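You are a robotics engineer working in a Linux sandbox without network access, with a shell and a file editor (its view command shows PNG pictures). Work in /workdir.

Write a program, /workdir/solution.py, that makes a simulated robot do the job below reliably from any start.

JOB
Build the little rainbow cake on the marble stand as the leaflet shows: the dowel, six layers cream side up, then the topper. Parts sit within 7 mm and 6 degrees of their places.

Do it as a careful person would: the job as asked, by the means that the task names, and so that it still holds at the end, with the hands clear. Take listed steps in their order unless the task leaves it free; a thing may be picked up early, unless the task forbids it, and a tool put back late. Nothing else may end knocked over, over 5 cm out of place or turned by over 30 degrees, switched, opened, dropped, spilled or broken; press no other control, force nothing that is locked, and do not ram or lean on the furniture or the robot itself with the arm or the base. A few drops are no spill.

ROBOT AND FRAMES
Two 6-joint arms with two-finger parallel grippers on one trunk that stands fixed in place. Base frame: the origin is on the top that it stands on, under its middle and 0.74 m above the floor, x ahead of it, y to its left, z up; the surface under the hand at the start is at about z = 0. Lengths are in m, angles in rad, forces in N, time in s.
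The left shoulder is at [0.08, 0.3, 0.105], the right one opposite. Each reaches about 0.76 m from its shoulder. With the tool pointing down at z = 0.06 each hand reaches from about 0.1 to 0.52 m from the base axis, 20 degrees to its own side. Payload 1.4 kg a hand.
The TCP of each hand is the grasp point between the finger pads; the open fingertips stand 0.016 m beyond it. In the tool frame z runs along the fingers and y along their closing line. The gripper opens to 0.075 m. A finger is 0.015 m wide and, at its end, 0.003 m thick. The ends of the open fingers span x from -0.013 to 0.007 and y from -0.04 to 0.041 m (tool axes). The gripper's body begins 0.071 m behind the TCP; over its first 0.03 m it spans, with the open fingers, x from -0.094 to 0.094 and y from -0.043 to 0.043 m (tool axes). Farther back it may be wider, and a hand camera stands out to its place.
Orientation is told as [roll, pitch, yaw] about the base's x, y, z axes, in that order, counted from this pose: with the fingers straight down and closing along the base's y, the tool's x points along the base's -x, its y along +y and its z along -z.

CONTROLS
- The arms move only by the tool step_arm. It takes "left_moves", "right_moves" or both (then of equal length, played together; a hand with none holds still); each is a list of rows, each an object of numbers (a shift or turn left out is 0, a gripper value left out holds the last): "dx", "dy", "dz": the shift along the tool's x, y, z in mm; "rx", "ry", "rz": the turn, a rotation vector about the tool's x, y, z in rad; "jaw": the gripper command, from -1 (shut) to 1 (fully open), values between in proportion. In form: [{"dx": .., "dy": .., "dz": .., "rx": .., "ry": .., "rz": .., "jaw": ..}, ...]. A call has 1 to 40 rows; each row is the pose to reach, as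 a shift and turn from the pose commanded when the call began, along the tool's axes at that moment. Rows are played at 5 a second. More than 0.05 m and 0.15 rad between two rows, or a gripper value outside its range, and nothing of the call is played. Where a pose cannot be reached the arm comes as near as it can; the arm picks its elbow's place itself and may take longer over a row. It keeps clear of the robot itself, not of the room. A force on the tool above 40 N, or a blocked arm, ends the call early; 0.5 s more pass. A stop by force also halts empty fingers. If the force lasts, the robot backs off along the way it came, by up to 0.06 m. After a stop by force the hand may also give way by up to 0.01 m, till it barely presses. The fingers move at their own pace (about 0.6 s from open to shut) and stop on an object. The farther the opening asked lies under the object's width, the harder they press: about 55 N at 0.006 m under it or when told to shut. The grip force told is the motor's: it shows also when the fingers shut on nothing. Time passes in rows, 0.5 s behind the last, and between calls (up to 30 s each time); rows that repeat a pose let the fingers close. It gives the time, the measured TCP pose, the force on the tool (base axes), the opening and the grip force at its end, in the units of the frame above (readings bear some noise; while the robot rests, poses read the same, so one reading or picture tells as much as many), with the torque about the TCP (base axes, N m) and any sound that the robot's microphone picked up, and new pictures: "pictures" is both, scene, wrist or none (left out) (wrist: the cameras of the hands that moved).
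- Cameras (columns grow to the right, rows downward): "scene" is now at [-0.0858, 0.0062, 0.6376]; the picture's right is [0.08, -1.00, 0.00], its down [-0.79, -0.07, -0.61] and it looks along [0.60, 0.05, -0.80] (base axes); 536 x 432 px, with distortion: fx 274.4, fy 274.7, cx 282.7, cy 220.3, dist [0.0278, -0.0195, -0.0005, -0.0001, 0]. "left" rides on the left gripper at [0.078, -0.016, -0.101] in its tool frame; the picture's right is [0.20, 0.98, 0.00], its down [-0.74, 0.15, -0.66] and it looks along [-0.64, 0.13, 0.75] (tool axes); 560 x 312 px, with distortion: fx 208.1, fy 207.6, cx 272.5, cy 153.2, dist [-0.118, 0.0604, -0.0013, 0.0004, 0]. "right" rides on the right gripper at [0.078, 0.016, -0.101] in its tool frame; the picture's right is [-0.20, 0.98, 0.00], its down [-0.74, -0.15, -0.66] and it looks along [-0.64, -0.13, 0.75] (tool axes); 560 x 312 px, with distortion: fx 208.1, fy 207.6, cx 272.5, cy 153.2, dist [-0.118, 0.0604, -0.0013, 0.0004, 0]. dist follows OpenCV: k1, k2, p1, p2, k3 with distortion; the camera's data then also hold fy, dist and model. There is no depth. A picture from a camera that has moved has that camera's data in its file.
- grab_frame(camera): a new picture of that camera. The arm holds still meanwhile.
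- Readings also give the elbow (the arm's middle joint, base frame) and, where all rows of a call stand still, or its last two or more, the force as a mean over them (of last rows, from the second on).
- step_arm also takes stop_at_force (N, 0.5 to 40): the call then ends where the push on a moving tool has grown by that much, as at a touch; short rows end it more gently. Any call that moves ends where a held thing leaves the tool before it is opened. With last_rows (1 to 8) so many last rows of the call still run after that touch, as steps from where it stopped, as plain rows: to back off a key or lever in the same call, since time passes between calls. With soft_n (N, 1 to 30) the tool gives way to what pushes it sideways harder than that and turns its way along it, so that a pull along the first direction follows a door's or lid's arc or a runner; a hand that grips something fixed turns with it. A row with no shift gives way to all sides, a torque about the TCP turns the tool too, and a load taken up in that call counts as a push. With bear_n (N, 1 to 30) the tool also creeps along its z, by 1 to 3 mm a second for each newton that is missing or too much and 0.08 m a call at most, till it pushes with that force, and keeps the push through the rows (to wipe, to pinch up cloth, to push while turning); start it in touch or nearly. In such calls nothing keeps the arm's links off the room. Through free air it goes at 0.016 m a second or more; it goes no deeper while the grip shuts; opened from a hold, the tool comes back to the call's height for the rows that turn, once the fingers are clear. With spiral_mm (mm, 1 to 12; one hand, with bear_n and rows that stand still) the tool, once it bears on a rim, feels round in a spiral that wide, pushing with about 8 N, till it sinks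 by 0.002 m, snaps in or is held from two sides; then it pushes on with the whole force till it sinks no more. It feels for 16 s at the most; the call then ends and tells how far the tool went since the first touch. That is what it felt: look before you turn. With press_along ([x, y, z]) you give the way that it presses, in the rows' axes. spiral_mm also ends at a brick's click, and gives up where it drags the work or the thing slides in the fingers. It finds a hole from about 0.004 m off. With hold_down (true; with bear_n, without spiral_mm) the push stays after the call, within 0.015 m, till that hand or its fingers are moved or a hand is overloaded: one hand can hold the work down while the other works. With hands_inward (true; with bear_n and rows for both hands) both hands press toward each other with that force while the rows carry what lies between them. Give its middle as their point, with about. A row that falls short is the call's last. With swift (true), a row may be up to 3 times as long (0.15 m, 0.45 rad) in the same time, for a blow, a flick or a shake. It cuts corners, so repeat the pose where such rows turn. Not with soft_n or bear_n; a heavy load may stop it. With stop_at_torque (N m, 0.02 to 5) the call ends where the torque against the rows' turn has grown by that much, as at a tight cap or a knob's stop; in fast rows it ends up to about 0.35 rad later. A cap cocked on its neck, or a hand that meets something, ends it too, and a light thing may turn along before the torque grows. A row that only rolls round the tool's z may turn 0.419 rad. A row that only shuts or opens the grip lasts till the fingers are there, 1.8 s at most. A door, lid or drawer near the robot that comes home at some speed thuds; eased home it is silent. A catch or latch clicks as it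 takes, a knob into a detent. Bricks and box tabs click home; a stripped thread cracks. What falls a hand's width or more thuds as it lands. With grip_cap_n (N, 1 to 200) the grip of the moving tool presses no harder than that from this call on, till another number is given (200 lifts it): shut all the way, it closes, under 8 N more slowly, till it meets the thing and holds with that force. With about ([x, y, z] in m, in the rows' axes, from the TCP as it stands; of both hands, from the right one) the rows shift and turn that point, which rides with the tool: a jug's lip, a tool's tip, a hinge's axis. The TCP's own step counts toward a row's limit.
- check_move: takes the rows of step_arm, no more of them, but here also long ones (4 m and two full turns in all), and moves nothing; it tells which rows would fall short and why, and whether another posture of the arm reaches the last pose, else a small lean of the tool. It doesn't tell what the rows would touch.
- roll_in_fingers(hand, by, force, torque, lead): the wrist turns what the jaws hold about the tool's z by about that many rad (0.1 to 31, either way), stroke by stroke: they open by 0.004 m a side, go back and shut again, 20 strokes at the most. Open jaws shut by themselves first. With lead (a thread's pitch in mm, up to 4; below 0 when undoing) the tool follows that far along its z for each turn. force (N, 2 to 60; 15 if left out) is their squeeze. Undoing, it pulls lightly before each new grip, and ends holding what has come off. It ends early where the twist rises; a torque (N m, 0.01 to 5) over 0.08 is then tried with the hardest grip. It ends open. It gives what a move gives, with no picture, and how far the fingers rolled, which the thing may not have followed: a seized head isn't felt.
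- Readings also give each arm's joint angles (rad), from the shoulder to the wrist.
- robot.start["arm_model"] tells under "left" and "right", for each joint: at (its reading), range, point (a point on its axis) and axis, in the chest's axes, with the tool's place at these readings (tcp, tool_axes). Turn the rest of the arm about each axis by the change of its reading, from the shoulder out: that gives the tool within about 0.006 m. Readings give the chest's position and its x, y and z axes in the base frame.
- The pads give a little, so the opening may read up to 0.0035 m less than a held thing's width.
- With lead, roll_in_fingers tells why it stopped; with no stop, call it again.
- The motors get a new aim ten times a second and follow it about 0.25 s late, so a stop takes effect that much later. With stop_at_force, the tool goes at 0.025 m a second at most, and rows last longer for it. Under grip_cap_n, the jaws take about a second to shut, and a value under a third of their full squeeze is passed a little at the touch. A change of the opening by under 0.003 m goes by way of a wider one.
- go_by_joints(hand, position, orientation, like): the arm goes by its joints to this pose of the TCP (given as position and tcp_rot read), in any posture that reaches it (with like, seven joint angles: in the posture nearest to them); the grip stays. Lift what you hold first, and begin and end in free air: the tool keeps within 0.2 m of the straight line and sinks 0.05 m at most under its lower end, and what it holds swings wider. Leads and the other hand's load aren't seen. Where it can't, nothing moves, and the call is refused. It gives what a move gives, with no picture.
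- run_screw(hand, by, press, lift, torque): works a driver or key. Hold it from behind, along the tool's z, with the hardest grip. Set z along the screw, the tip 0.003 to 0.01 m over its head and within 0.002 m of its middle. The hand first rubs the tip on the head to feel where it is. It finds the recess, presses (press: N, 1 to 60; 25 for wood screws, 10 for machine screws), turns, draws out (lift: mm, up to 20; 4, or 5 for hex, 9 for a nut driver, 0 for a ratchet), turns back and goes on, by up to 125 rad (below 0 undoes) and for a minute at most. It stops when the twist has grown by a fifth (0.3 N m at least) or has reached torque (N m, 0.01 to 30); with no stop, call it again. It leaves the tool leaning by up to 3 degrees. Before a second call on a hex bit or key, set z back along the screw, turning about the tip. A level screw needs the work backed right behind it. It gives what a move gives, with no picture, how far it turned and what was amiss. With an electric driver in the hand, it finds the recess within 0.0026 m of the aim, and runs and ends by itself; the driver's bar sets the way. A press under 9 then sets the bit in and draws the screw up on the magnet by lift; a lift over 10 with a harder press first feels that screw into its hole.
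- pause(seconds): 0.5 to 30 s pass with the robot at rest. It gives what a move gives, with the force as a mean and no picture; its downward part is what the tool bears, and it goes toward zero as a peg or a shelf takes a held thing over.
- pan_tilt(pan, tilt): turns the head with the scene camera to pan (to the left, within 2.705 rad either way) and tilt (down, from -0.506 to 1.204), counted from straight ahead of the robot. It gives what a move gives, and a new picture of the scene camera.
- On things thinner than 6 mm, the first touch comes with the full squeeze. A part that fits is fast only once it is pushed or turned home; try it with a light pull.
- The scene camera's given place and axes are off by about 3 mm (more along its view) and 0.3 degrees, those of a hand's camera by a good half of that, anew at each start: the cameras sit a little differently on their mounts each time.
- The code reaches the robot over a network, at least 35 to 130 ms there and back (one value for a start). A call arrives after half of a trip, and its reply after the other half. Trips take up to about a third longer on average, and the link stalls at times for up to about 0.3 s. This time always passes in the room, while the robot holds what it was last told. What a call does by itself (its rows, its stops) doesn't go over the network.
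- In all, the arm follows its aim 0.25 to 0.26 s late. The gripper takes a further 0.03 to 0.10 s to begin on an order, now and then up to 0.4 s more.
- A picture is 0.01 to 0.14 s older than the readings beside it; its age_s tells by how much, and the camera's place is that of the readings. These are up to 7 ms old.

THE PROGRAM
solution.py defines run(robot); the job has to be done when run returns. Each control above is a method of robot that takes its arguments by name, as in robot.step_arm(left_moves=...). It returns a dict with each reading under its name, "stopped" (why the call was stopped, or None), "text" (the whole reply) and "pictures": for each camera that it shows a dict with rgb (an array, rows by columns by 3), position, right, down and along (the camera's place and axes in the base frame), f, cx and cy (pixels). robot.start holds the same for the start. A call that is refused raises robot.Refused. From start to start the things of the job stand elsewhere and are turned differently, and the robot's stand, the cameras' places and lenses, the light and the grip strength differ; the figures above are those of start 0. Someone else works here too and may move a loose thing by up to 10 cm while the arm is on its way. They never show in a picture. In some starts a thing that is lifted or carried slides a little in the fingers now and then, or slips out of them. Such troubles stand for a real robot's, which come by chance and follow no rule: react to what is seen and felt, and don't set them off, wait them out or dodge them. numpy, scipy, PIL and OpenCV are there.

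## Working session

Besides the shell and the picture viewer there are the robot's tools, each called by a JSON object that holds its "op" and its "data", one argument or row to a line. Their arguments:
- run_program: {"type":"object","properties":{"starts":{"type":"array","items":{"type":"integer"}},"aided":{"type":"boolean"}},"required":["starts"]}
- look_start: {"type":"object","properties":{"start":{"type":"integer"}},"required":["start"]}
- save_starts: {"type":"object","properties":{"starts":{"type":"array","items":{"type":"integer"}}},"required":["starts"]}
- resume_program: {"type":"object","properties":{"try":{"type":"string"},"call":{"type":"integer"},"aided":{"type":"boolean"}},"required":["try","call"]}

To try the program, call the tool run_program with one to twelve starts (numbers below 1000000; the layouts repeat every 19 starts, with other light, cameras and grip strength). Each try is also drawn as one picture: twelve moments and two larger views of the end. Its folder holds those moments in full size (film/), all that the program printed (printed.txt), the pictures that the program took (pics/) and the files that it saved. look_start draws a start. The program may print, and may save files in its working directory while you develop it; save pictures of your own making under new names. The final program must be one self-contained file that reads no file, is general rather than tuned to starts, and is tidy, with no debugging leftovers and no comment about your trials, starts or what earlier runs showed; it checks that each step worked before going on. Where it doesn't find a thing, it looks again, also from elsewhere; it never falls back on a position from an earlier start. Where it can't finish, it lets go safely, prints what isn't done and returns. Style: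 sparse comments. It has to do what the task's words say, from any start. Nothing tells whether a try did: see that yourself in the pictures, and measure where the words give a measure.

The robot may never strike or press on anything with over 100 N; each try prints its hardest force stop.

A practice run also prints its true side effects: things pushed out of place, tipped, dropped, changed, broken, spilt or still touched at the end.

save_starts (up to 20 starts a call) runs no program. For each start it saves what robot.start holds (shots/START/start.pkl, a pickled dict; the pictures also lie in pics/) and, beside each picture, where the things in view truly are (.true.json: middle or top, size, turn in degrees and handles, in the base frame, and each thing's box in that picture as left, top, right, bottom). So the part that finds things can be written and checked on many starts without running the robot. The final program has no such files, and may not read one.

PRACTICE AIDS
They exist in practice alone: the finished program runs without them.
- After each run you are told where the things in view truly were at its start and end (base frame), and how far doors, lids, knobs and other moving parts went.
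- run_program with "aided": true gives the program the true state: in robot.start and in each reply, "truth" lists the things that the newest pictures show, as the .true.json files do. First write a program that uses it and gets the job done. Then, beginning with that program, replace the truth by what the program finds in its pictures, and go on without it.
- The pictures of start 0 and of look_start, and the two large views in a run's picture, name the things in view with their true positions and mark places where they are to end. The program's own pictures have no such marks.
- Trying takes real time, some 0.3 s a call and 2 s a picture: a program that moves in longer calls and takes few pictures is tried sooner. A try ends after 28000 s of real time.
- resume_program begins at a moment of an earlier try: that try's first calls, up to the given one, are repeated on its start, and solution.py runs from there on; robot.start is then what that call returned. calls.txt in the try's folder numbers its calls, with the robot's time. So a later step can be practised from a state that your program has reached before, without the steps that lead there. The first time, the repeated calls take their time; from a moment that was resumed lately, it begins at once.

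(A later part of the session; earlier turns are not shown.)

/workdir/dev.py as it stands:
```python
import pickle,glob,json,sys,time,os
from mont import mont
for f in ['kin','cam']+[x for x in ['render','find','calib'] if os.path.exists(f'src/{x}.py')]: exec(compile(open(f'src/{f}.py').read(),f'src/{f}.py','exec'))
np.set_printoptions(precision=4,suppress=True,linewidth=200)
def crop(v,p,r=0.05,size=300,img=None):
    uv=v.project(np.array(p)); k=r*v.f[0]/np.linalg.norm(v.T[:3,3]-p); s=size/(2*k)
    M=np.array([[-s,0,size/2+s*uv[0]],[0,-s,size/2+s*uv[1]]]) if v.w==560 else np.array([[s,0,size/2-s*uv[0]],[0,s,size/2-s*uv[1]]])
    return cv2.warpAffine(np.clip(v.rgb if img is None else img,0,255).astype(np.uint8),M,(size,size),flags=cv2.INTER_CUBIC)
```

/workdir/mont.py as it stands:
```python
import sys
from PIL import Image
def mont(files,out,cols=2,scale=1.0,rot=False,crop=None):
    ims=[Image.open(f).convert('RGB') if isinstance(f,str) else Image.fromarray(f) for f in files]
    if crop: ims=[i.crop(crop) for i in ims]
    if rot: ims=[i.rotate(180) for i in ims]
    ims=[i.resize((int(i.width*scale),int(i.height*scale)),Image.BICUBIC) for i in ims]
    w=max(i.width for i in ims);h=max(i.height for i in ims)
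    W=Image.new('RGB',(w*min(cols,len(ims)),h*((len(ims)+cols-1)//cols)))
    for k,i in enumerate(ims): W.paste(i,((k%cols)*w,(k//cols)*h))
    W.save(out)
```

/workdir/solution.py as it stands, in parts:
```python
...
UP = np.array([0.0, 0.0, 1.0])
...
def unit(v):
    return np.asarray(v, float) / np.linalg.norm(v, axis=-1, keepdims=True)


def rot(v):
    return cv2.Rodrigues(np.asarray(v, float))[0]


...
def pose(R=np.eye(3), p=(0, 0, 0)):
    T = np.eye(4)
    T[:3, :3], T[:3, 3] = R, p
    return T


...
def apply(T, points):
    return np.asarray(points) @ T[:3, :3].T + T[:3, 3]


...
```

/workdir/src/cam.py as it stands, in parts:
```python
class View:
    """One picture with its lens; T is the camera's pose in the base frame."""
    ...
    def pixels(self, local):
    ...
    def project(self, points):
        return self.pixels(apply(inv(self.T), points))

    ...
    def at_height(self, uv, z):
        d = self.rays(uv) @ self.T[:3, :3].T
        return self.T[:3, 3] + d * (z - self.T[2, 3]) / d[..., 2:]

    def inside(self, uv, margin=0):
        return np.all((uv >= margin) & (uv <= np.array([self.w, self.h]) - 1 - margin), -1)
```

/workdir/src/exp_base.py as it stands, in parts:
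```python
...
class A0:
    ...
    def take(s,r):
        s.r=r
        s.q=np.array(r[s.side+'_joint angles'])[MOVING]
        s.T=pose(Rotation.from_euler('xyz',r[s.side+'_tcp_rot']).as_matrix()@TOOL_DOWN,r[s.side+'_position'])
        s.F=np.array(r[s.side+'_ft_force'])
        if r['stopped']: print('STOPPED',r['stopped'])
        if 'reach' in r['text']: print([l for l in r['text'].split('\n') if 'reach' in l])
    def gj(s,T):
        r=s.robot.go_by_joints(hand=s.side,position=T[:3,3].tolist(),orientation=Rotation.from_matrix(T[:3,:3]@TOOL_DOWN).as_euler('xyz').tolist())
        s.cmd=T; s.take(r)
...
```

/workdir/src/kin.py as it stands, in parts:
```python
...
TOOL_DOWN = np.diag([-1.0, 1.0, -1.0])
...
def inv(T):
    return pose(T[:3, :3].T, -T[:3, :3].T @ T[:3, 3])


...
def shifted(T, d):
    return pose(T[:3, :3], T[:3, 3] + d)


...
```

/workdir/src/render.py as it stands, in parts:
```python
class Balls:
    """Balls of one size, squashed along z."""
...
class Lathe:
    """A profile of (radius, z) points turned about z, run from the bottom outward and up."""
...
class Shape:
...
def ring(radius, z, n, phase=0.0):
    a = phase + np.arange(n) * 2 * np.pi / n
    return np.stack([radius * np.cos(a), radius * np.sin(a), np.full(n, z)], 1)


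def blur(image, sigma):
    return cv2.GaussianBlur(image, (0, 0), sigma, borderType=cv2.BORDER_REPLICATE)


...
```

```bash
cd /workdir
cat > src/find.py <<'EOF'


ORDER = ["purple", "blue", "green", "yellow", "orange", "red"]
# Logarithms of a sponge's colour over that of its cream, less their mean.
TINTS = {"purple": (0.03, -0.36, 0.33), "blue": (-0.40, -0.08, 0.48), "green": (-0.22, 0.38, -0.16),
         "yellow": (0.38, 0.27, -0.65), "orange": (0.58, 0.05, -0.63), "red": (0.63, -0.27, -0.36),
         "pink": (0.14, -0.16, 0.02), "brown": (0.24, 0.0, -0.24)}

BOARD = 0.008
LAYER_R, LAYER_H, SPONGE_H, HOLE_R, BEADS, BEAD_RING = 0.028, 0.016, 0.0125, 0.0056, 15, 0.0225
STAND_R, STAND_TOP = 0.075, 0.042
DOWEL_R, DOWEL_L, BORE_R = 0.005, 0.119, 0.0027
REST_TOP, REST_DOWEL_TOP = 0.038, 0.133
LEAFLET_W, LEAFLET_H, LEAFLET_SLOPE = 0.42, 0.265, 0.5

SPONGE = Lathe([(HOLE_R, 0), (LAYER_R, 0), (LAYER_R, SPONGE_H), (HOLE_R, SPONGE_H), (HOLE_R, 0), (0, 0)],
               [0, 0, 0, 2, 3])
CREAM_BAND = Lathe([(0.027, SPONGE_H), (0.026, 0.0147), (BEAD_RING, 0.0157), (0.019, 0.0147), (0.018, SPONGE_H)],
                   [1] * 4)
LAYER_HULL = [(LAYER_R, 0), (LAYER_R, LAYER_H)]
PLAIN_LAYER = Shape([SPONGE, CREAM_BAND], LAYER_HULL)
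LAYER = Shape([SPONGE, Balls(ring(BEAD_RING, 0.0128, BEADS), 0.0051, 0.0035, 1)], LAYER_HULL)


def sample(view, points, image=None):
    uv = view.project(points).astype(np.float32)
    flat = uv.reshape(len(uv), -1, 2)
    image = view.rgb if image is None else image
    values = cv2.remap(image, flat[..., 0], flat[..., 1], cv2.INTER_LINEAR, borderMode=cv2.BORDER_REPLICATE)
    return values.reshape(uv.shape[:-1] + image.shape[2:])


def saturation(rgb):
    return (rgb.max(-1) - rgb.min(-1)) / (rgb.max(-1) + 10)


class Plan:
    """A picture laid out flat on a level plane over the table."""
    CELL = 0.0025

    def __init__(self, view, z):
        x, y = np.meshgrid(np.arange(0, 0.74, self.CELL), np.arange(-0.62, 0.66, self.CELL), indexing="ij")
        self.points = np.stack([x, y, np.full_like(x, z)], -1)
        self.rgb = blur(sample(view, self.points), 0.8)
        self.seen = view.inside(view.project(self.points)) & (sample(view, self.points, view.robot * 1.0) < 0.5)

    def at(self, image, offsets):
        return np.stack([np.roll(image, -np.round(o[:2] / self.CELL).astype(int), (0, 1)) for o in np.array(offsets)])

    def peaks(self, score, floor):
        i, j = np.nonzero((score == ndimage.maximum_filter(score, 15)) & (score > floor) & self.seen)
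        return [(self.points[i[k], j[k]], score[i[k], j[k]]) for k in np.argsort(-score[i, j])]


def layer_spots(view):
    plan = Plan(view, BOARD + SPONGE_H)
    pale, sat = np.log(plan.rgb.min(-1) + 20), saturation(plan.rgb)
    outer, inner = ring(0.0215, 0, 12), ring(0.011, 0, 12)
    step = np.minimum(plan.at(pale, outer) - plan.at(pale, inner), 2 * (plan.at(sat, inner) - plan.at(sat, outer)))
    return [p - SPONGE_H * UP for p, _ in plan.peaks(blur(np.sort(step, 0)[1:5].mean(0), 1), 0.06)[:16]]


def colour_name(colours):
    if 0 not in colours or 1 not in colours or saturation(colours[1]) > 0.42:
        return None
    tint = np.log(np.maximum(colours[0], 4) / np.maximum(colours[1], 4))
    dark, tint = tint.max() < -0.65, tint - tint.mean()
    name = max(TINTS, key=lambda n: unit(TINTS[n]) @ tint)
    strength = np.linalg.norm(tint)
    if name in ("orange", "brown"):
        name = "brown" if dark else "orange"
    if unit(TINTS[name]) @ tint > 0.95 * strength and strength > 0.55 * np.linalg.norm(TINTS[name]):
        return name


def fit_layer(view, T, loose=(0.03, 0.2)):
    radius = LAYER_R * view.f[0] / np.linalg.norm(T[:3, 3] - view.T[:3, 3])
    found = fit([view], PLAIN_LAYER, T, (3, 2) if radius > 30 else (2, 1) if radius > 18 else (1,), loose)
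    if found.match > 0.5:
        beads = sample(view, apply(found.T, ring(0.0215, 0.015, 120))).min(-1)
        turn = -np.angle(np.fft.rfft(beads)[BEADS]) / BEADS
        found = fit([view], LAYER, found.T @ pose(rot(turn * UP)), (1,), loose)
    found.name = colour_name(found.colours)
    return found


def find_layers(view):
    layers = {}
    for p in layer_spots(view):
        found = fit_layer(view, pose(p=p), (0.01, 0.2))
        if found.name and found.match > max(0.75, layers[found.name].match if found.name in layers else 0):
            layers[found.name] = found
    return layers


def find_stand(view):
    """The middle of the stand's top: a round edge with a dark hole in it."""
    plan = Plan(view, STAND_TOP)
    grey = np.log(plan.rgb.mean(-1) + 10)
    warm = np.log((plan.rgb[..., 0] + 10) / (plan.rgb[..., 2] + 10))
    inner, outer = ring(STAND_R - 0.004, 0, 36), ring(STAND_R + 0.004, 0, 36)
    edge = plan.at(grey, inner) - plan.at(grey, outer) + np.abs(plan.at(warm, inner) - plan.at(warm, outer))
    hole = plan.at(grey, ring(0.011, 0, 8)).min(0) - grey
    found = plan.peaks(np.clip(edge, -0.1, 0.25).mean(0) + 0.4 * np.clip(hole, 0, 0.3), 0.14)
    return found[0] if found else None


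def woodiness(rgb):
    red, green, blue = np.moveaxis(np.log(rgb + 10), -1, 0)
    return np.clip((red - blue - 0.22) / 0.15, 0, 1) * (np.abs(green - 0.55 * red - 0.45 * blue) < 0.12)


def find_dowel(view):
    """Where a thin pale upright line rises from a wooden block."""
    plan = Plan(view, REST_TOP)
    pale = blur(np.log(view.rgb.min(-1) + 10), 0.6)
    side = unit(np.cross(plan.points - view.T[:3, 3], UP)) * 0.011
    ridges = []
    for height in np.linspace(0.008, REST_DOWEL_TOP - REST_TOP - 0.008, 9):
        middle, left, right = (sample(view, plan.points + height * UP + k * side, pale) for k in (0, 1, -1))
        ridges.append(np.clip(middle - np.maximum(left, right), -0.1, 0.3))
    wood = woodiness(plan.rgb)
    block = plan.at(wood, ring(0.018, 0, 12)).mean(0)
    found = plan.peaks(np.mean(ridges, 0) * np.minimum(block / 0.7, 1), 0.1)
    return found[0] if found else None


def find_rest(view, hole):
    """Pose of the wooden block round the dowel's hole."""
    x, y = np.meshgrid(np.linspace(-0.025, 0.085, 12), np.linspace(-0.02, 0.02, 5))
    top = np.c_[x.ravel(), y.ravel(), np.zeros(x.size)]
    own = np.median(sample(view, hole + ring(0.018, 0, 12)), 0)
    poses = [pose(rot(a * UP), hole) for a in np.radians(np.arange(0, 360, 3))]
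    unlike = [np.minimum(np.linalg.norm(sample(view, apply(T, top)) - own, axis=1), 40).mean() for T in poses]
    return poses[np.argmin(unlike)] @ pose(p=(0.03, 0, 0))


def find_leaflet(view):
    """The middle of the leaflet's lower edge: paper behind it, wood before and beside it."""
    plan = Plan(view, 0.002)
    wood = woodiness(plan.rgb)
    half = LEAFLET_W / 2
    edge = [((0, y), (-0.008, 0)) for y in np.linspace(-half, half, 15)]
    lean = LEAFLET_SLOPE * np.array([1.0, 0, 0]) + UP
    score = np.mean([np.diff(plan.at(wood, [np.subtract(p, n), np.add(p, n)]), axis=0)[0] for p, n in edge], 0)
    picture = woodiness(blur(view.rgb, 0.8))
    for height in (0.01, 0.03, 0.05):
        for y in (-half, half):
            out, within = (sample(view, plan.points + height * lean + [0, y * k, 0], picture) for k in (1.04, 0.96))
            score = score + (out - within) / 6
    found = plan.peaks(blur(score.astype(np.float32), 1), 0.5)
    return found[0] if found else None
EOF
cat >> dev.py <<'EOF'
def shot(s):
    d=pickle.load(open(f'shots/{s}/start.pkl','rb')); T={}
    for c in ['scene','left','right']:
        for t in json.load(open(f'shots/{s}/pics/000_{c}.true.json'))['things']: T[t['name']]=t
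    return d,T
def mm(x): return (np.asarray(x)*1000).round().astype(int).tolist()
EOF
cat > t9.py <<'EOF'
from dev import *
for s in range(20):
    d,T=shot(s); v=View(d['pictures']['scene']); t0=time.time()
    L=find_layers(v); e={n:(f.p+f.axis*.008-T[n+' sponge layer']['centre']) for n,f in L.items()}
    st=find_stand(v); dw=find_dowel(v); lf=find_leaflet(v); rs=find_rest(v,dw[0]) if dw else None
    def er(f,n,o=0): return (mm((f[0]-T[n]['centre'])[:2]+[o,0]),round(float(f[1]),2)) if f else None
    print(s,'miss',[n for n in TINTS if n not in L],'max',mm(np.abs(list(e.values())).max(0)),'m%.2f'%min(f.match for f in L.values()),'st',er(st,'marble cake stand'),'dw',er(dw,'cake dowel'),'rest',mm((rs[:3,3]-T['dowel rest']['centre'])[:2]) if dw else 0,'lf',er(lf,'rainbow cake leaflet',.096),'%.1fs'%(time.time()-t0))
EOF
python3 t9.py
```

```text
0 miss [] max [4, 9, 9] m0.88 st ([1, -4], 0.35) dw ([2, -4], 0.3) rest [15, -1] lf ([-342, -393], 1.26) 1.5s
1 miss [] max [15, 7, 13] m0.92 st ([-4, 0], 0.34) dw ([-9, 2], 0.3) rest [16, 50] lf ([-340, -393], 1.16) 1.3s
2 miss ['blue'] max [8, 4, 9] m0.77 st ([-1, 2], 0.34) dw ([-4, 2], 0.3) rest [-5, 3] lf ([0, 0], 1.61) 1.2s
3 miss [] max [506, 394, 14] m0.91 st ([7, 0], 0.35) dw ([4, -3], 0.3) rest [4, -3] lf ([13, -3], 1.55) 1.3s
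4 miss [] max [8, 10, 18] m0.91 st ([4, 0], 0.34) dw ([-4, 2], 0.29) rest [-4, 2] lf ([8, -5], 1.35) 1.3s
5 miss [] max [11, 5, 11] m0.88 st ([8, -4], 0.35) dw ([8, -7], 0.3) rest [37, 34] lf ([10, 0], 1.85) 1.2s
6 miss [] max [6, 9, 19] m0.92 st ([7, 8], 0.32) dw ([14, 5], 0.27) rest [12, 5] lf ([-332, -388], 1.21) 1.3s
7 miss [] max [15, 4, 16] m0.88 st ([-1, 0], 0.34) dw ([-3, -1], 0.3) rest [-3, -1] lf ([-342, -448], 1.55) 1.2s
8 miss [] max [8, 13, 14] m0.89 st ([0, 5], 0.35) dw ([2, 5], 0.3) rest [25, 54] lf ([2, 9], 1.41) 1.2s
9 miss [] max [12, 4, 9] m0.93 st ([9, -2], 0.32) dw ([6, 0], 0.26) rest [35, 36] lf ([12, -2], 1.59) 1.1s
10 miss [] max [13, 5, 12] m0.89 st ([-5, 1], 0.35) dw ([-9, 2], 0.3) rest [-9, 2] lf ([-2, 3], 1.44) 1.3s
11 miss [] max [504, 98, 12] m0.89 st ([-2, 2], 0.33) dw ([-3, 2], 0.3) rest [1, 3] lf ([4, 5], 1.74) 1.2s
12 miss [] max [514, 106, 15] m0.89 st ([4, -7], 0.37) dw ([192, 725], 0.26) rest [168, 736] lf ([7, -8], 1.77) 1.3s
13 miss [] max [522, 273, 19] m0.91 st ([-1, 0], 0.34) dw ([-4, -3], 0.3) rest [-5, -2] lf ([3, -4], 1.69) 1.3s
14 miss [] max [18, 12, 16] m0.92 st ([-6, 5], 0.33) dw ([-14, 8], 0.27) rest [4, 14] lf ([-7, 24], 1.35) 1.3s
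15 miss [] max [16, 12, 22] m0.93 st ([-1, 6], 0.33) dw ([-1, 5], 0.3) rest [23, 53] lf ([-4, 2], 0.97) 1.2s
16 miss ['brown'] max [7, 5, 10] m0.89 st ([7, -3], 0.33) dw ([-274, 550], 0.16) rest [-298, 562] lf ([8, -3], 1.75) 1.3s
17 miss [] max [12, 9, 22] m0.88 st ([4, 3], 0.32) dw ([-1, 4], 0.3) rest [28, 42] lf ([7, 6], 1.66) 1.3s
18 miss [] max [9, 8, 23] m0.90 st ([5, -2], 0.33) dw ([7, -5], 0.3) rest [32, 41] lf ([12, 1], 1.37) 1.3s
19 miss [] max [12, 3, 12] m0.90 st ([-4, -1], 0.35) dw ([-9, -1], 0.3) rest [-8, -1] lf ([-350, -393], 1.23) 1.3s
```

```bash
cd /workdir; cat > src/rec.py <<'EOF'


import pickle, traceback, time as _time
np.set_printoptions(precision=4, suppress=True, linewidth=200)
def mm(x): return (np.asarray(x, float) * 1000).round(1).tolist()
_LOG = open('log.txt', 'w')
_REC = None
def log(*a):
    print('[%d %.0fs]' % (_REC.n, _REC.t), *a, file=_LOG, flush=True)
class Recorder:
    def __init__(s, robot):
        global _REC
        s.robot, s.start, s.Refused, s.n, s.t = robot, robot.start, robot.Refused, 0, robot.start['t']
        s.f = open('rec.pkl', 'wb'); s.truth = {}; s.dump('start', {}, robot.start); _REC = s
    def dump(s, name, k, r):
        r = dict(r)
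        for t in r.get('truth') or []: s.truth[t['name']] = t
        if r.get('pictures'):
            r['pictures'] = {c: {**p, 'rgb': cv2.imencode('.png', np.asarray(p['rgb']))[1]} for c, p in r['pictures'].items()}
        pickle.dump((name, k, r), s.f); s.f.flush()
    def __getattr__(s, name):
        def call(**k):
            s.n += 1
            try: r = getattr(s.robot, name)(**k)
            except s.Refused as e:
                s.dump(name, k, {'refused': str(e)}); log('REFUSED', name, e); raise
            s.t = r.get('t', s.t); s.dump(name, k, r)
            odd = [l for l in r['text'].split('\n') if not l.startswith(('t:', 'left_', 'right_', 'chest', 'head', 'truth', 'pictures')) and 'joints allow' not in l and l != 'taken']
            if odd or r.get('stopped'): log('NOTE', name, r.get('stopped'), str(odd)[:400])
            return r
        return call
_run = run
def run(robot):
    t0 = _time.time()
    try: _run(Recorder(robot))
    except Exception: log(traceback.format_exc()); print(traceback.format_exc()[-600:])
    log('real', round(_time.time() - t0), 'cpu', round(_time.process_time()))
EOF
cat >> dev.py <<'EOF'
def load(run):
    out=[]
    with open(glob.glob(f'runs/{run}*/rec.pkl')[0] if not os.path.exists(f'runs/{run}') else f'runs/{run}/rec.pkl','rb') as f:
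        while True:
            try: n,k,r=pickle.load(f)
            except EOFError: return out
            for p in (r.get('pictures') or {}).values(): p['rgb']=cv2.imdecode(p['rgb'],1)
            out.append((n,k,r))
EOF
cat src/kin.py src/exp_base.py > solution.py; cat >> solution.py <<'EOF'
def run(robot):
    L,R=A0(robot,'left'),A0(robot,'right')
    L.gj(L.at([0.28,0.22,0.13],0.1)); R.gj(R.at([0.28,-0.42,0.13],0.1))
    for j in (1,.4,-.2,-.75):
        robot.step_arm(left_moves=[dict(jaw=j)]*2,right_moves=[dict(jaw=j)]*2,pictures='wrist')
    L.gj(L.at([0.17,0.47,0.2],0.6)); R.gj(R.at([0.17,-0.47,0.2],0.6))
    robot.pan_tilt(pan=0,tilt=0.95)
EOF
cat src/rec.py >> solution.py
```

```text
(no output)
```

{"op": "run_program", "data": {
  "starts": [11,16,2],
  "aided": true
}}

```text
start 11: the program ran to its end; ended at 11 s after 9 calls; force stops 0; side effects: none; picture: runs/008_start11/film.png
truly, at the start (base frame, m): marble cake stand middle [0.237, -0.067, 0.025], turned 117.0 degrees; cake dowel middle [0.4, -0.215, 0.074], turned -90.0 degrees; purple sponge layer middle [0.218, 0.237, 0.016], turned 23.0 degrees; blue sponge layer middle [0.501, -0.09, 0.008], turned -104.0 degrees; green sponge layer middle [0.351, 0.211, 0.016], turned -48.0 degrees; yellow sponge layer middle [0.409, 0.025, 0.016], turned -121.0 degrees; orange sponge layer middle [0.354, 0.117, 0.016], turned -159.0 degrees; red sponge layer middle [0.188, 0.107, 0.016], turned 131.0 degrees; rainbow topper middle [0.495, -0.288, 0.02], turned -39.0 degrees; dowel rest middle [0.4, -0.245, 0.023], turned -90.0 degrees; pink sponge layer middle [0.3, -0.315, 0.016], turned -90.0 degrees; rainbow cake leaflet middle [0.575, 0.217, 0.133], turned -92.0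 degrees; brown sponge layer middle [0.205, -0.315, 0.016], turned -90.0 degrees; tea towel middle [0.236, 0.447, 0.022], its own corners [[0.353, 0.466, 0.001], [0.226, 0.52, 0.001], [0.168, 0.379, 0.001], [0.195, 0.337, 0.001]], 22% lying open; grey backdrop board middle [0.289, -0.045, 0.004], turned -90.0 degrees
truly, at the end (base frame, m): marble cake stand middle [0.237, -0.067, 0.025], turned 117.0 degrees; cake dowel middle [0.4, -0.215, 0.074], turned -90.0 degrees; purple sponge layer middle [0.218, 0.237, 0.016], turned 23.0 degrees; blue sponge layer middle [0.501, -0.09, 0.008], turned -104.0 degrees; green sponge layer middle [0.351, 0.211, 0.016], turned -48.0 degrees; yellow sponge layer middle [0.409, 0.025, 0.016], turned -121.0 degrees; orange sponge layer middle [0.354, 0.117, 0.016], turned -159.0 degrees; red sponge layer middle [0.188, 0.107, 0.016], turned 131.0 degrees; rainbow topper middle [0.495, -0.288, 0.02], turned -39.0 degrees; tea towel middle [0.236, 0.447, 0.022], its own corners [[0.353, 0.466, 0.001], [0.226, 0.52, 0.001], [0.168, 0.379, 0.001], [0.195, 0.337, 0.001]], 22% lying open; brown sponge layer middle [0.205, -0.315, 0.016], turned -90.0 degrees; pink sponge layer middle [0.3, -0.315, 0.016], turned -90.0 degrees; dowel rest middle [0.4, -0.245, 0.023], turned -90.0 degrees

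start 16: the program ran to its end; ended at 11 s after 9 calls; force stops 0; side effects: none; picture: runs/008_start16/film.png
truly, at the start (base frame, m): marble cake stand middle [0.341, -0.13, 0.025], turned -90.0 degrees; cake dowel middle [0.451, -0.3, 0.074], turned -90.0 degrees; purple sponge layer middle [0.251, 0.179, 0.017], turned 12.0 degrees; blue sponge layer middle [0.339, -0.263, 0.016], turned -32.0 degrees; green sponge layer middle [0.362, 0.061, 0.017], turned -178.0 degrees; yellow sponge layer middle [0.192, -0.159, 0.016], turned -75.0 degrees; orange sponge layer middle [0.209, -0.014, 0.017], turned -21.0 degrees; red sponge layer middle [0.444, 0.045, 0.017], turned 38.0 degrees; rainbow topper middle [0.554, -0.164, 0.023], turned 70.0 degrees; dowel rest middle [0.451, -0.33, 0.023], turned -90.0 degrees; tea towel middle [0.285, 0.347, 0.021], its own corners [[0.403, 0.366, 0.001], [0.276, 0.42, 0.001], [0.218, 0.279, 0.001], [0.245, 0.236, 0.0]], 22% lying open; pink sponge layer middle [0.351, -0.4, 0.016], turned -90.0 degrees; brown sponge layer middle [0.256, -0.4, 0.016], turned -90.0 degrees; grey backdrop board middle [0.341, -0.13, 0.004], turned -90.0 degrees; rainbow cake leaflet middle [0.623, 0.158, 0.133], turned -90.0 degrees
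truly, at the end (base frame, m): marble cake stand middle [0.341, -0.13, 0.025], turned -90.0 degrees; cake dowel middle [0.451, -0.3, 0.074], turned -90.0 degrees; purple sponge layer middle [0.251, 0.179, 0.017], turned 12.0 degrees; blue sponge layer middle [0.339, -0.263, 0.016], turned -32.0 degrees; green sponge layer middle [0.362, 0.061, 0.017], turned -178.0 degrees; yellow sponge layer middle [0.192, -0.159, 0.016], turned -75.0 degrees; orange sponge layer middle [0.209, -0.014, 0.017], turned -21.0 degrees; red sponge layer middle [0.444, 0.045, 0.017], turned 38.0 degrees; rainbow topper middle [0.554, -0.164, 0.023], turned 70.0 degrees; brown sponge layer middle [0.256, -0.4, 0.016], turned -90.0 degrees; tea towel middle [0.285, 0.347, 0.021], its own corners [[0.403, 0.366, 0.001], [0.276, 0.42, 0.001], [0.218, 0.279, 0.001], [0.245, 0.236, 0.0]], 22% lying open; pink sponge layer middle [0.351, -0.4, 0.016], turned -90.0 degrees; dowel rest middle [0.451, -0.33, 0.023], turned -90.0 degrees; grey backdrop board middle [0.341, -0.13, 0.004], turned -90.0 degrees

start 2: the program ran to its end; ended at 11 s after 9 calls; force stops 0; side effects: none; picture: runs/008_start2/film.png
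truly, at the start (base frame, m): marble cake stand middle [0.341, 0.02, 0.025], turned -90.0 degrees; cake dowel middle [0.451, -0.15, 0.074], turned -90.0 degrees; purple sponge layer middle [0.256, 0.298, 0.017], turned 61.0 degrees; blue sponge layer middle [0.516, -0.016, 0.013], turned 122.0 degrees; green sponge layer middle [0.192, 0.098, 0.016], turned 162.0 degrees; yellow sponge layer middle [0.587, -0.161, 0.008], turned 108.0 degrees; orange sponge layer middle [0.195, 0.006, 0.016], turned 170.0 degrees; red sponge layer middle [0.342, 0.183, 0.017], turned -134.0 degrees; rainbow topper middle [0.391, -0.15, 0.039], turned -131.0 degrees; pink sponge layer middle [0.351, -0.25, 0.016], turned -90.0 degrees; dowel rest middle [0.451, -0.18, 0.023], turned -90.0 degrees; brown sponge layer middle [0.256, -0.25, 0.016], turned -90.0 degrees; rainbow cake leaflet middle [0.616, 0.26, 0.133], turned -90.0 degrees; tea towel middle [0.284, 0.496, 0.021], its own corners [[0.403, 0.516, 0.001], [0.276, 0.57, 0.001], [0.216, 0.429, 0.001], [0.245, 0.386, 0.0]], 22% lying open; grey backdrop board middle [0.341, 0.02, 0.004], turned -90.0 degrees
truly, at the end (base frame, m): marble cake stand middle [0.341, 0.02, 0.025], turned -90.0 degrees; cake dowel middle [0.451, -0.15, 0.074], turned -90.0 degrees; purple sponge layer middle [0.256, 0.298, 0.017], turned 61.0 degrees; blue sponge layer middle [0.516, -0.016, 0.013], turned 122.0 degrees; green sponge layer middle [0.192, 0.098, 0.016], turned 162.0 degrees; yellow sponge layer middle [0.587, -0.161, 0.008], turned 108.0 degrees; orange sponge layer middle [0.195, 0.006, 0.016], turned 170.0 degrees; red sponge layer middle [0.342, 0.183, 0.017], turned -134.0 degrees; rainbow topper middle [0.391, -0.15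, 0.039], turned -131.0 degrees; tea towel middle [0.284, 0.496, 0.021], its own corners [[0.403, 0.516, 0.001], [0.276, 0.571, 0.001], [0.216, 0.428, 0.001], [0.245, 0.386, 0.0]], 22% lying open; brown sponge layer middle [0.256, -0.25, 0.016], turned -90.0 degrees; pink sponge layer middle [0.351, -0.25, 0.016], turned -90.0 degrees; dowel rest middle [0.451, -0.18, 0.023], turned -90.0 degrees
```

```bash
cd /workdir; python3 -c "
from dev import *
R=load('008_start11')
ims=[r['pictures']['left']['rgb'] for n,k,r in R[4:7]]+[load('008_start%d'%s)[-1][2]['pictures']['scene']['rgb'][50:362] for s in (11,16,2)]
print([r['left_opening'] for n,k,r in R[3:7]])
mont(ims,'v/a.png',3)
v=View(shot(0)[0]['pictures']['scene']); print(v.at_height([[292,376],[267,372],[317,378],[294,347]],0.005))
"
```

```text
[0.075, 0.0531, 0.0302, 0.0101]
[[ 0.0034 -0.0051  0.005 ]
 [ 0.0062  0.0459  0.005 ]
 [ 0.0041 -0.0553  0.005 ]
 [ 0.0576 -0.006   0.005 ]]
```

View /workdir/v/a.png

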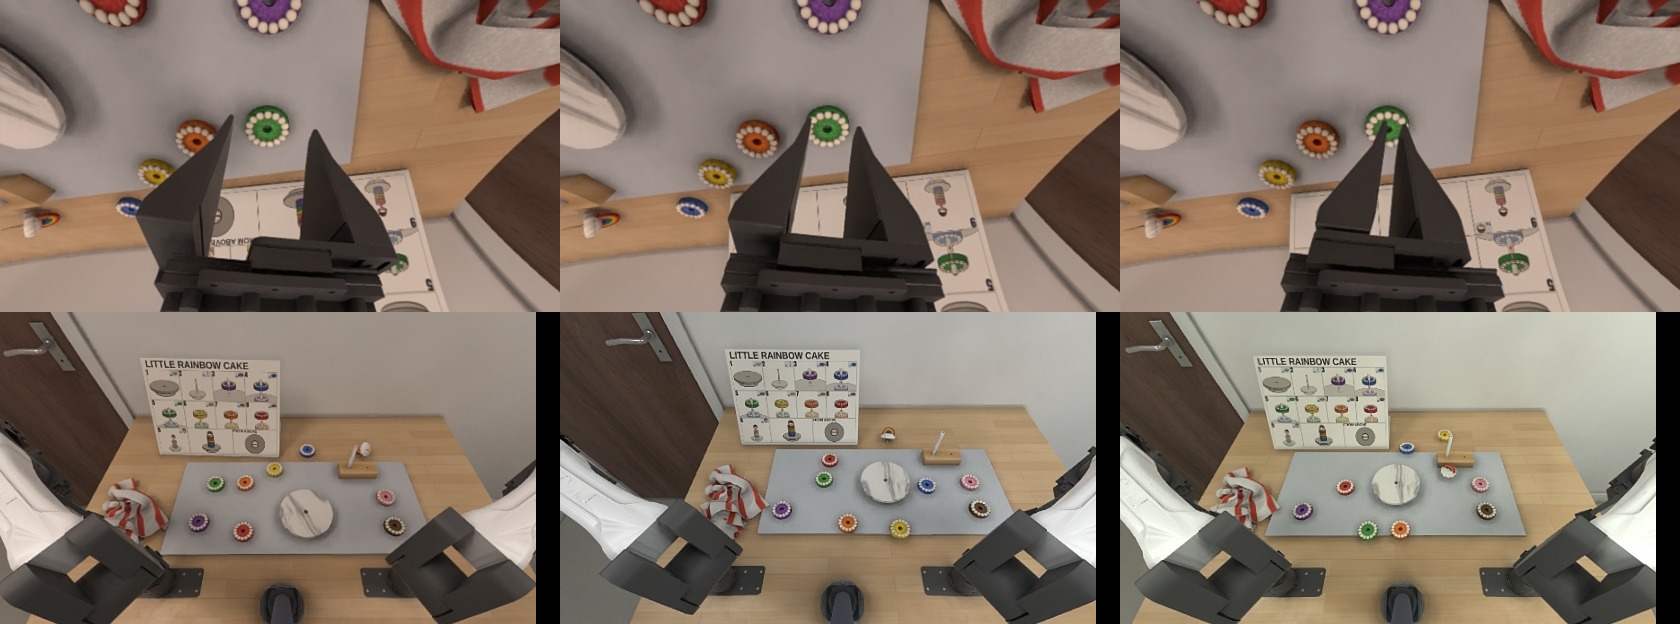

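```bash
cd /workdir; cat > t10.py <<'EOF'
from dev import *
G=[]
def told(r,h): return pose(Rotation.from_euler('xyz',r[h+'_tcp_rot']).as_matrix()@TOOL_DOWN,r[h+'_position'])
MT={h:[] for h in('left','right')}
for s in (11,16,2):
    R=load('008_start%d'%s)
    for h in MT:
        G.append((h,[(View(r['pictures'][h]),r[h+'_opening']) for n,k,r in R[3:7]]))
        MT[h]+=[inv(told(r,h))@View(r['pictures'][h]).T for n,k,r in R[3:7]]
MT={h:np.mean(m,0) for h,m in MT.items()}
for s in range(20):
    d,_=shot(s)
    for h in MT: G.append((h,[(View(d['pictures'][h]),.075)]))
def edges(x,o):
    tipb=[x[0],0,.016];base=[x[1],0,-.04];tipi=[x[2],0,.016];tipo=[x[2],x[3],.016];mid=[x[4],x[5],x[8]];top=[x[6],x[7],-.05]
    E=[(base,tipb,6),(tipi,tipo,2),(tipo,mid,3),(mid,top,5)]
    P=[];D=[]
    for sg in(1,-1):
        for a,b,n in E:
            a,b=(np.array(a)+[0,o/2,0])*[1,sg,1],(np.array(b)+[0,o/2,0])*[1,sg,1]
            for t in (np.arange(n)+1)/(n+1): P.append(a+t*(b-a));D.append(unit(b-a)*sg)
    return np.array(P),np.array(D)
x=np.array([-.005,-.04,.004,.003,.008,.007,.016,.016,-.01]); sh=np.zeros((len(G),3))
for it,reach in enumerate((9,6,4,3)):
    M=[]
    for gi,(h,vs) in enumerate(G):
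        for v,o in vs:
            P,D=edges(x,o); C=inv(shifted(MT[h],sh[gi]))
            uv=v.pixels(apply(C,P)); t=unit(v.pixels(apply(C,P+D*1e-4))-uv); n=np.c_[t[:,1],-t[:,0]]
            k=np.arange(-reach,reach+.01,.25); pts=(uv[:,None]+k[None,:,None]*n[:,None]).astype(np.float32)
            g=ndimage.gaussian_filter1d(cv2.remap(v.rgb.max(-1),pts[...,0],pts[...,1],cv2.INTER_LINEAR),3,axis=1,order=1)
            ok=g.max(1)>2.5; M.append((gi,h,v,o,(uv+k[g.argmax(1)][:,None]*n),n,ok))
    def f(y):
        e=[]
        cache={}
        for gi,h,v,o,uv,n,ok in M:
            if o not in cache: cache[o]=edges(y[:9]/1000,o)[0]
            e.append(((v.pixels(apply(inv(shifted(MT[h],y[9+3*gi:12+3*gi]/1000)),cache[o]))-uv)*n).sum(1)[ok]/.4)
        return np.r_[np.concatenate(e),y[9:]/1.5]
    o=least_squares(f,np.r_[x,sh.ravel()]*1000,loss='cauchy',f_scale=4 if it<2 else 2,max_nfev=12); x=o.x[:9]/1000; sh=o.x[9:].reshape(-1,3)/1000
    print((x*1000).round(1),'med',np.median(np.abs(o.fun))*.4,len(o.fun),'mean L',sh[::2].mean(0)*1000,'R',sh[1::2].mean(0)*1000,'sd',sh.std(0)*1000)
for i,s in enumerate((11,16,2)): print((sh[2*i:2*i+2]*1000).round(1).tolist(),(sh[6+2*s:8+2*s]*1000).round(1).tolist())
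EOF
python3 t10.py
```

```text
[ -6.4 -45.4   6.    2.8   7.8   7.3   8.9  21.2 -14.3] med 0.22968307210328753 2156 mean L [-0.2619  0.4281  0.6284] R [0.2581 0.3361 0.5285] sd [1.4685 0.984  1.6365]
[ -6.7 -45.6   6.2   2.7   6.9   7.    7.   23.  -11.5] med 0.22801106569167523 2167 mean L [-0.3081  0.4411  0.798 ] R [0.3238 0.3527 0.454 ] sd [1.5335 0.9828 1.5354]
[ -6.5 -46.3   6.2   2.7   6.8   7.2   6.8  23.2 -11.7] med 0.20066223373093517 2167 mean L [-0.2785  0.3662  0.714 ] R [0.3157 0.3961 0.461 ] sd [1.5378 0.9865 1.5471]
[ -6.5 -46.3   6.3   2.7   6.8   7.1   6.9  23.2 -11.4] med 0.23532063077035678 2166 mean L [-0.2816  0.3758  0.81  ] R [0.3142 0.3908 0.5377] sd [1.535  0.9857 1.5347]
[[-0.0, 0.1, 1.2], [-1.2, 0.3, 1.5]] [[0.3, 0.1, 0.6], [-1.0, 0.2, 1.3]]
[[1.3, 1.9, 0.6], [2.1, 1.4, 0.2]] [[1.5, 1.9, 0.5], [2.3, 1.4, -0.1]]
[[-1.7, -0.1, 1.7], [3.0, 1.3, -0.7]] [[-1.7, -0.1, 1.7], [3.2, 1.3, -1.0]]
```

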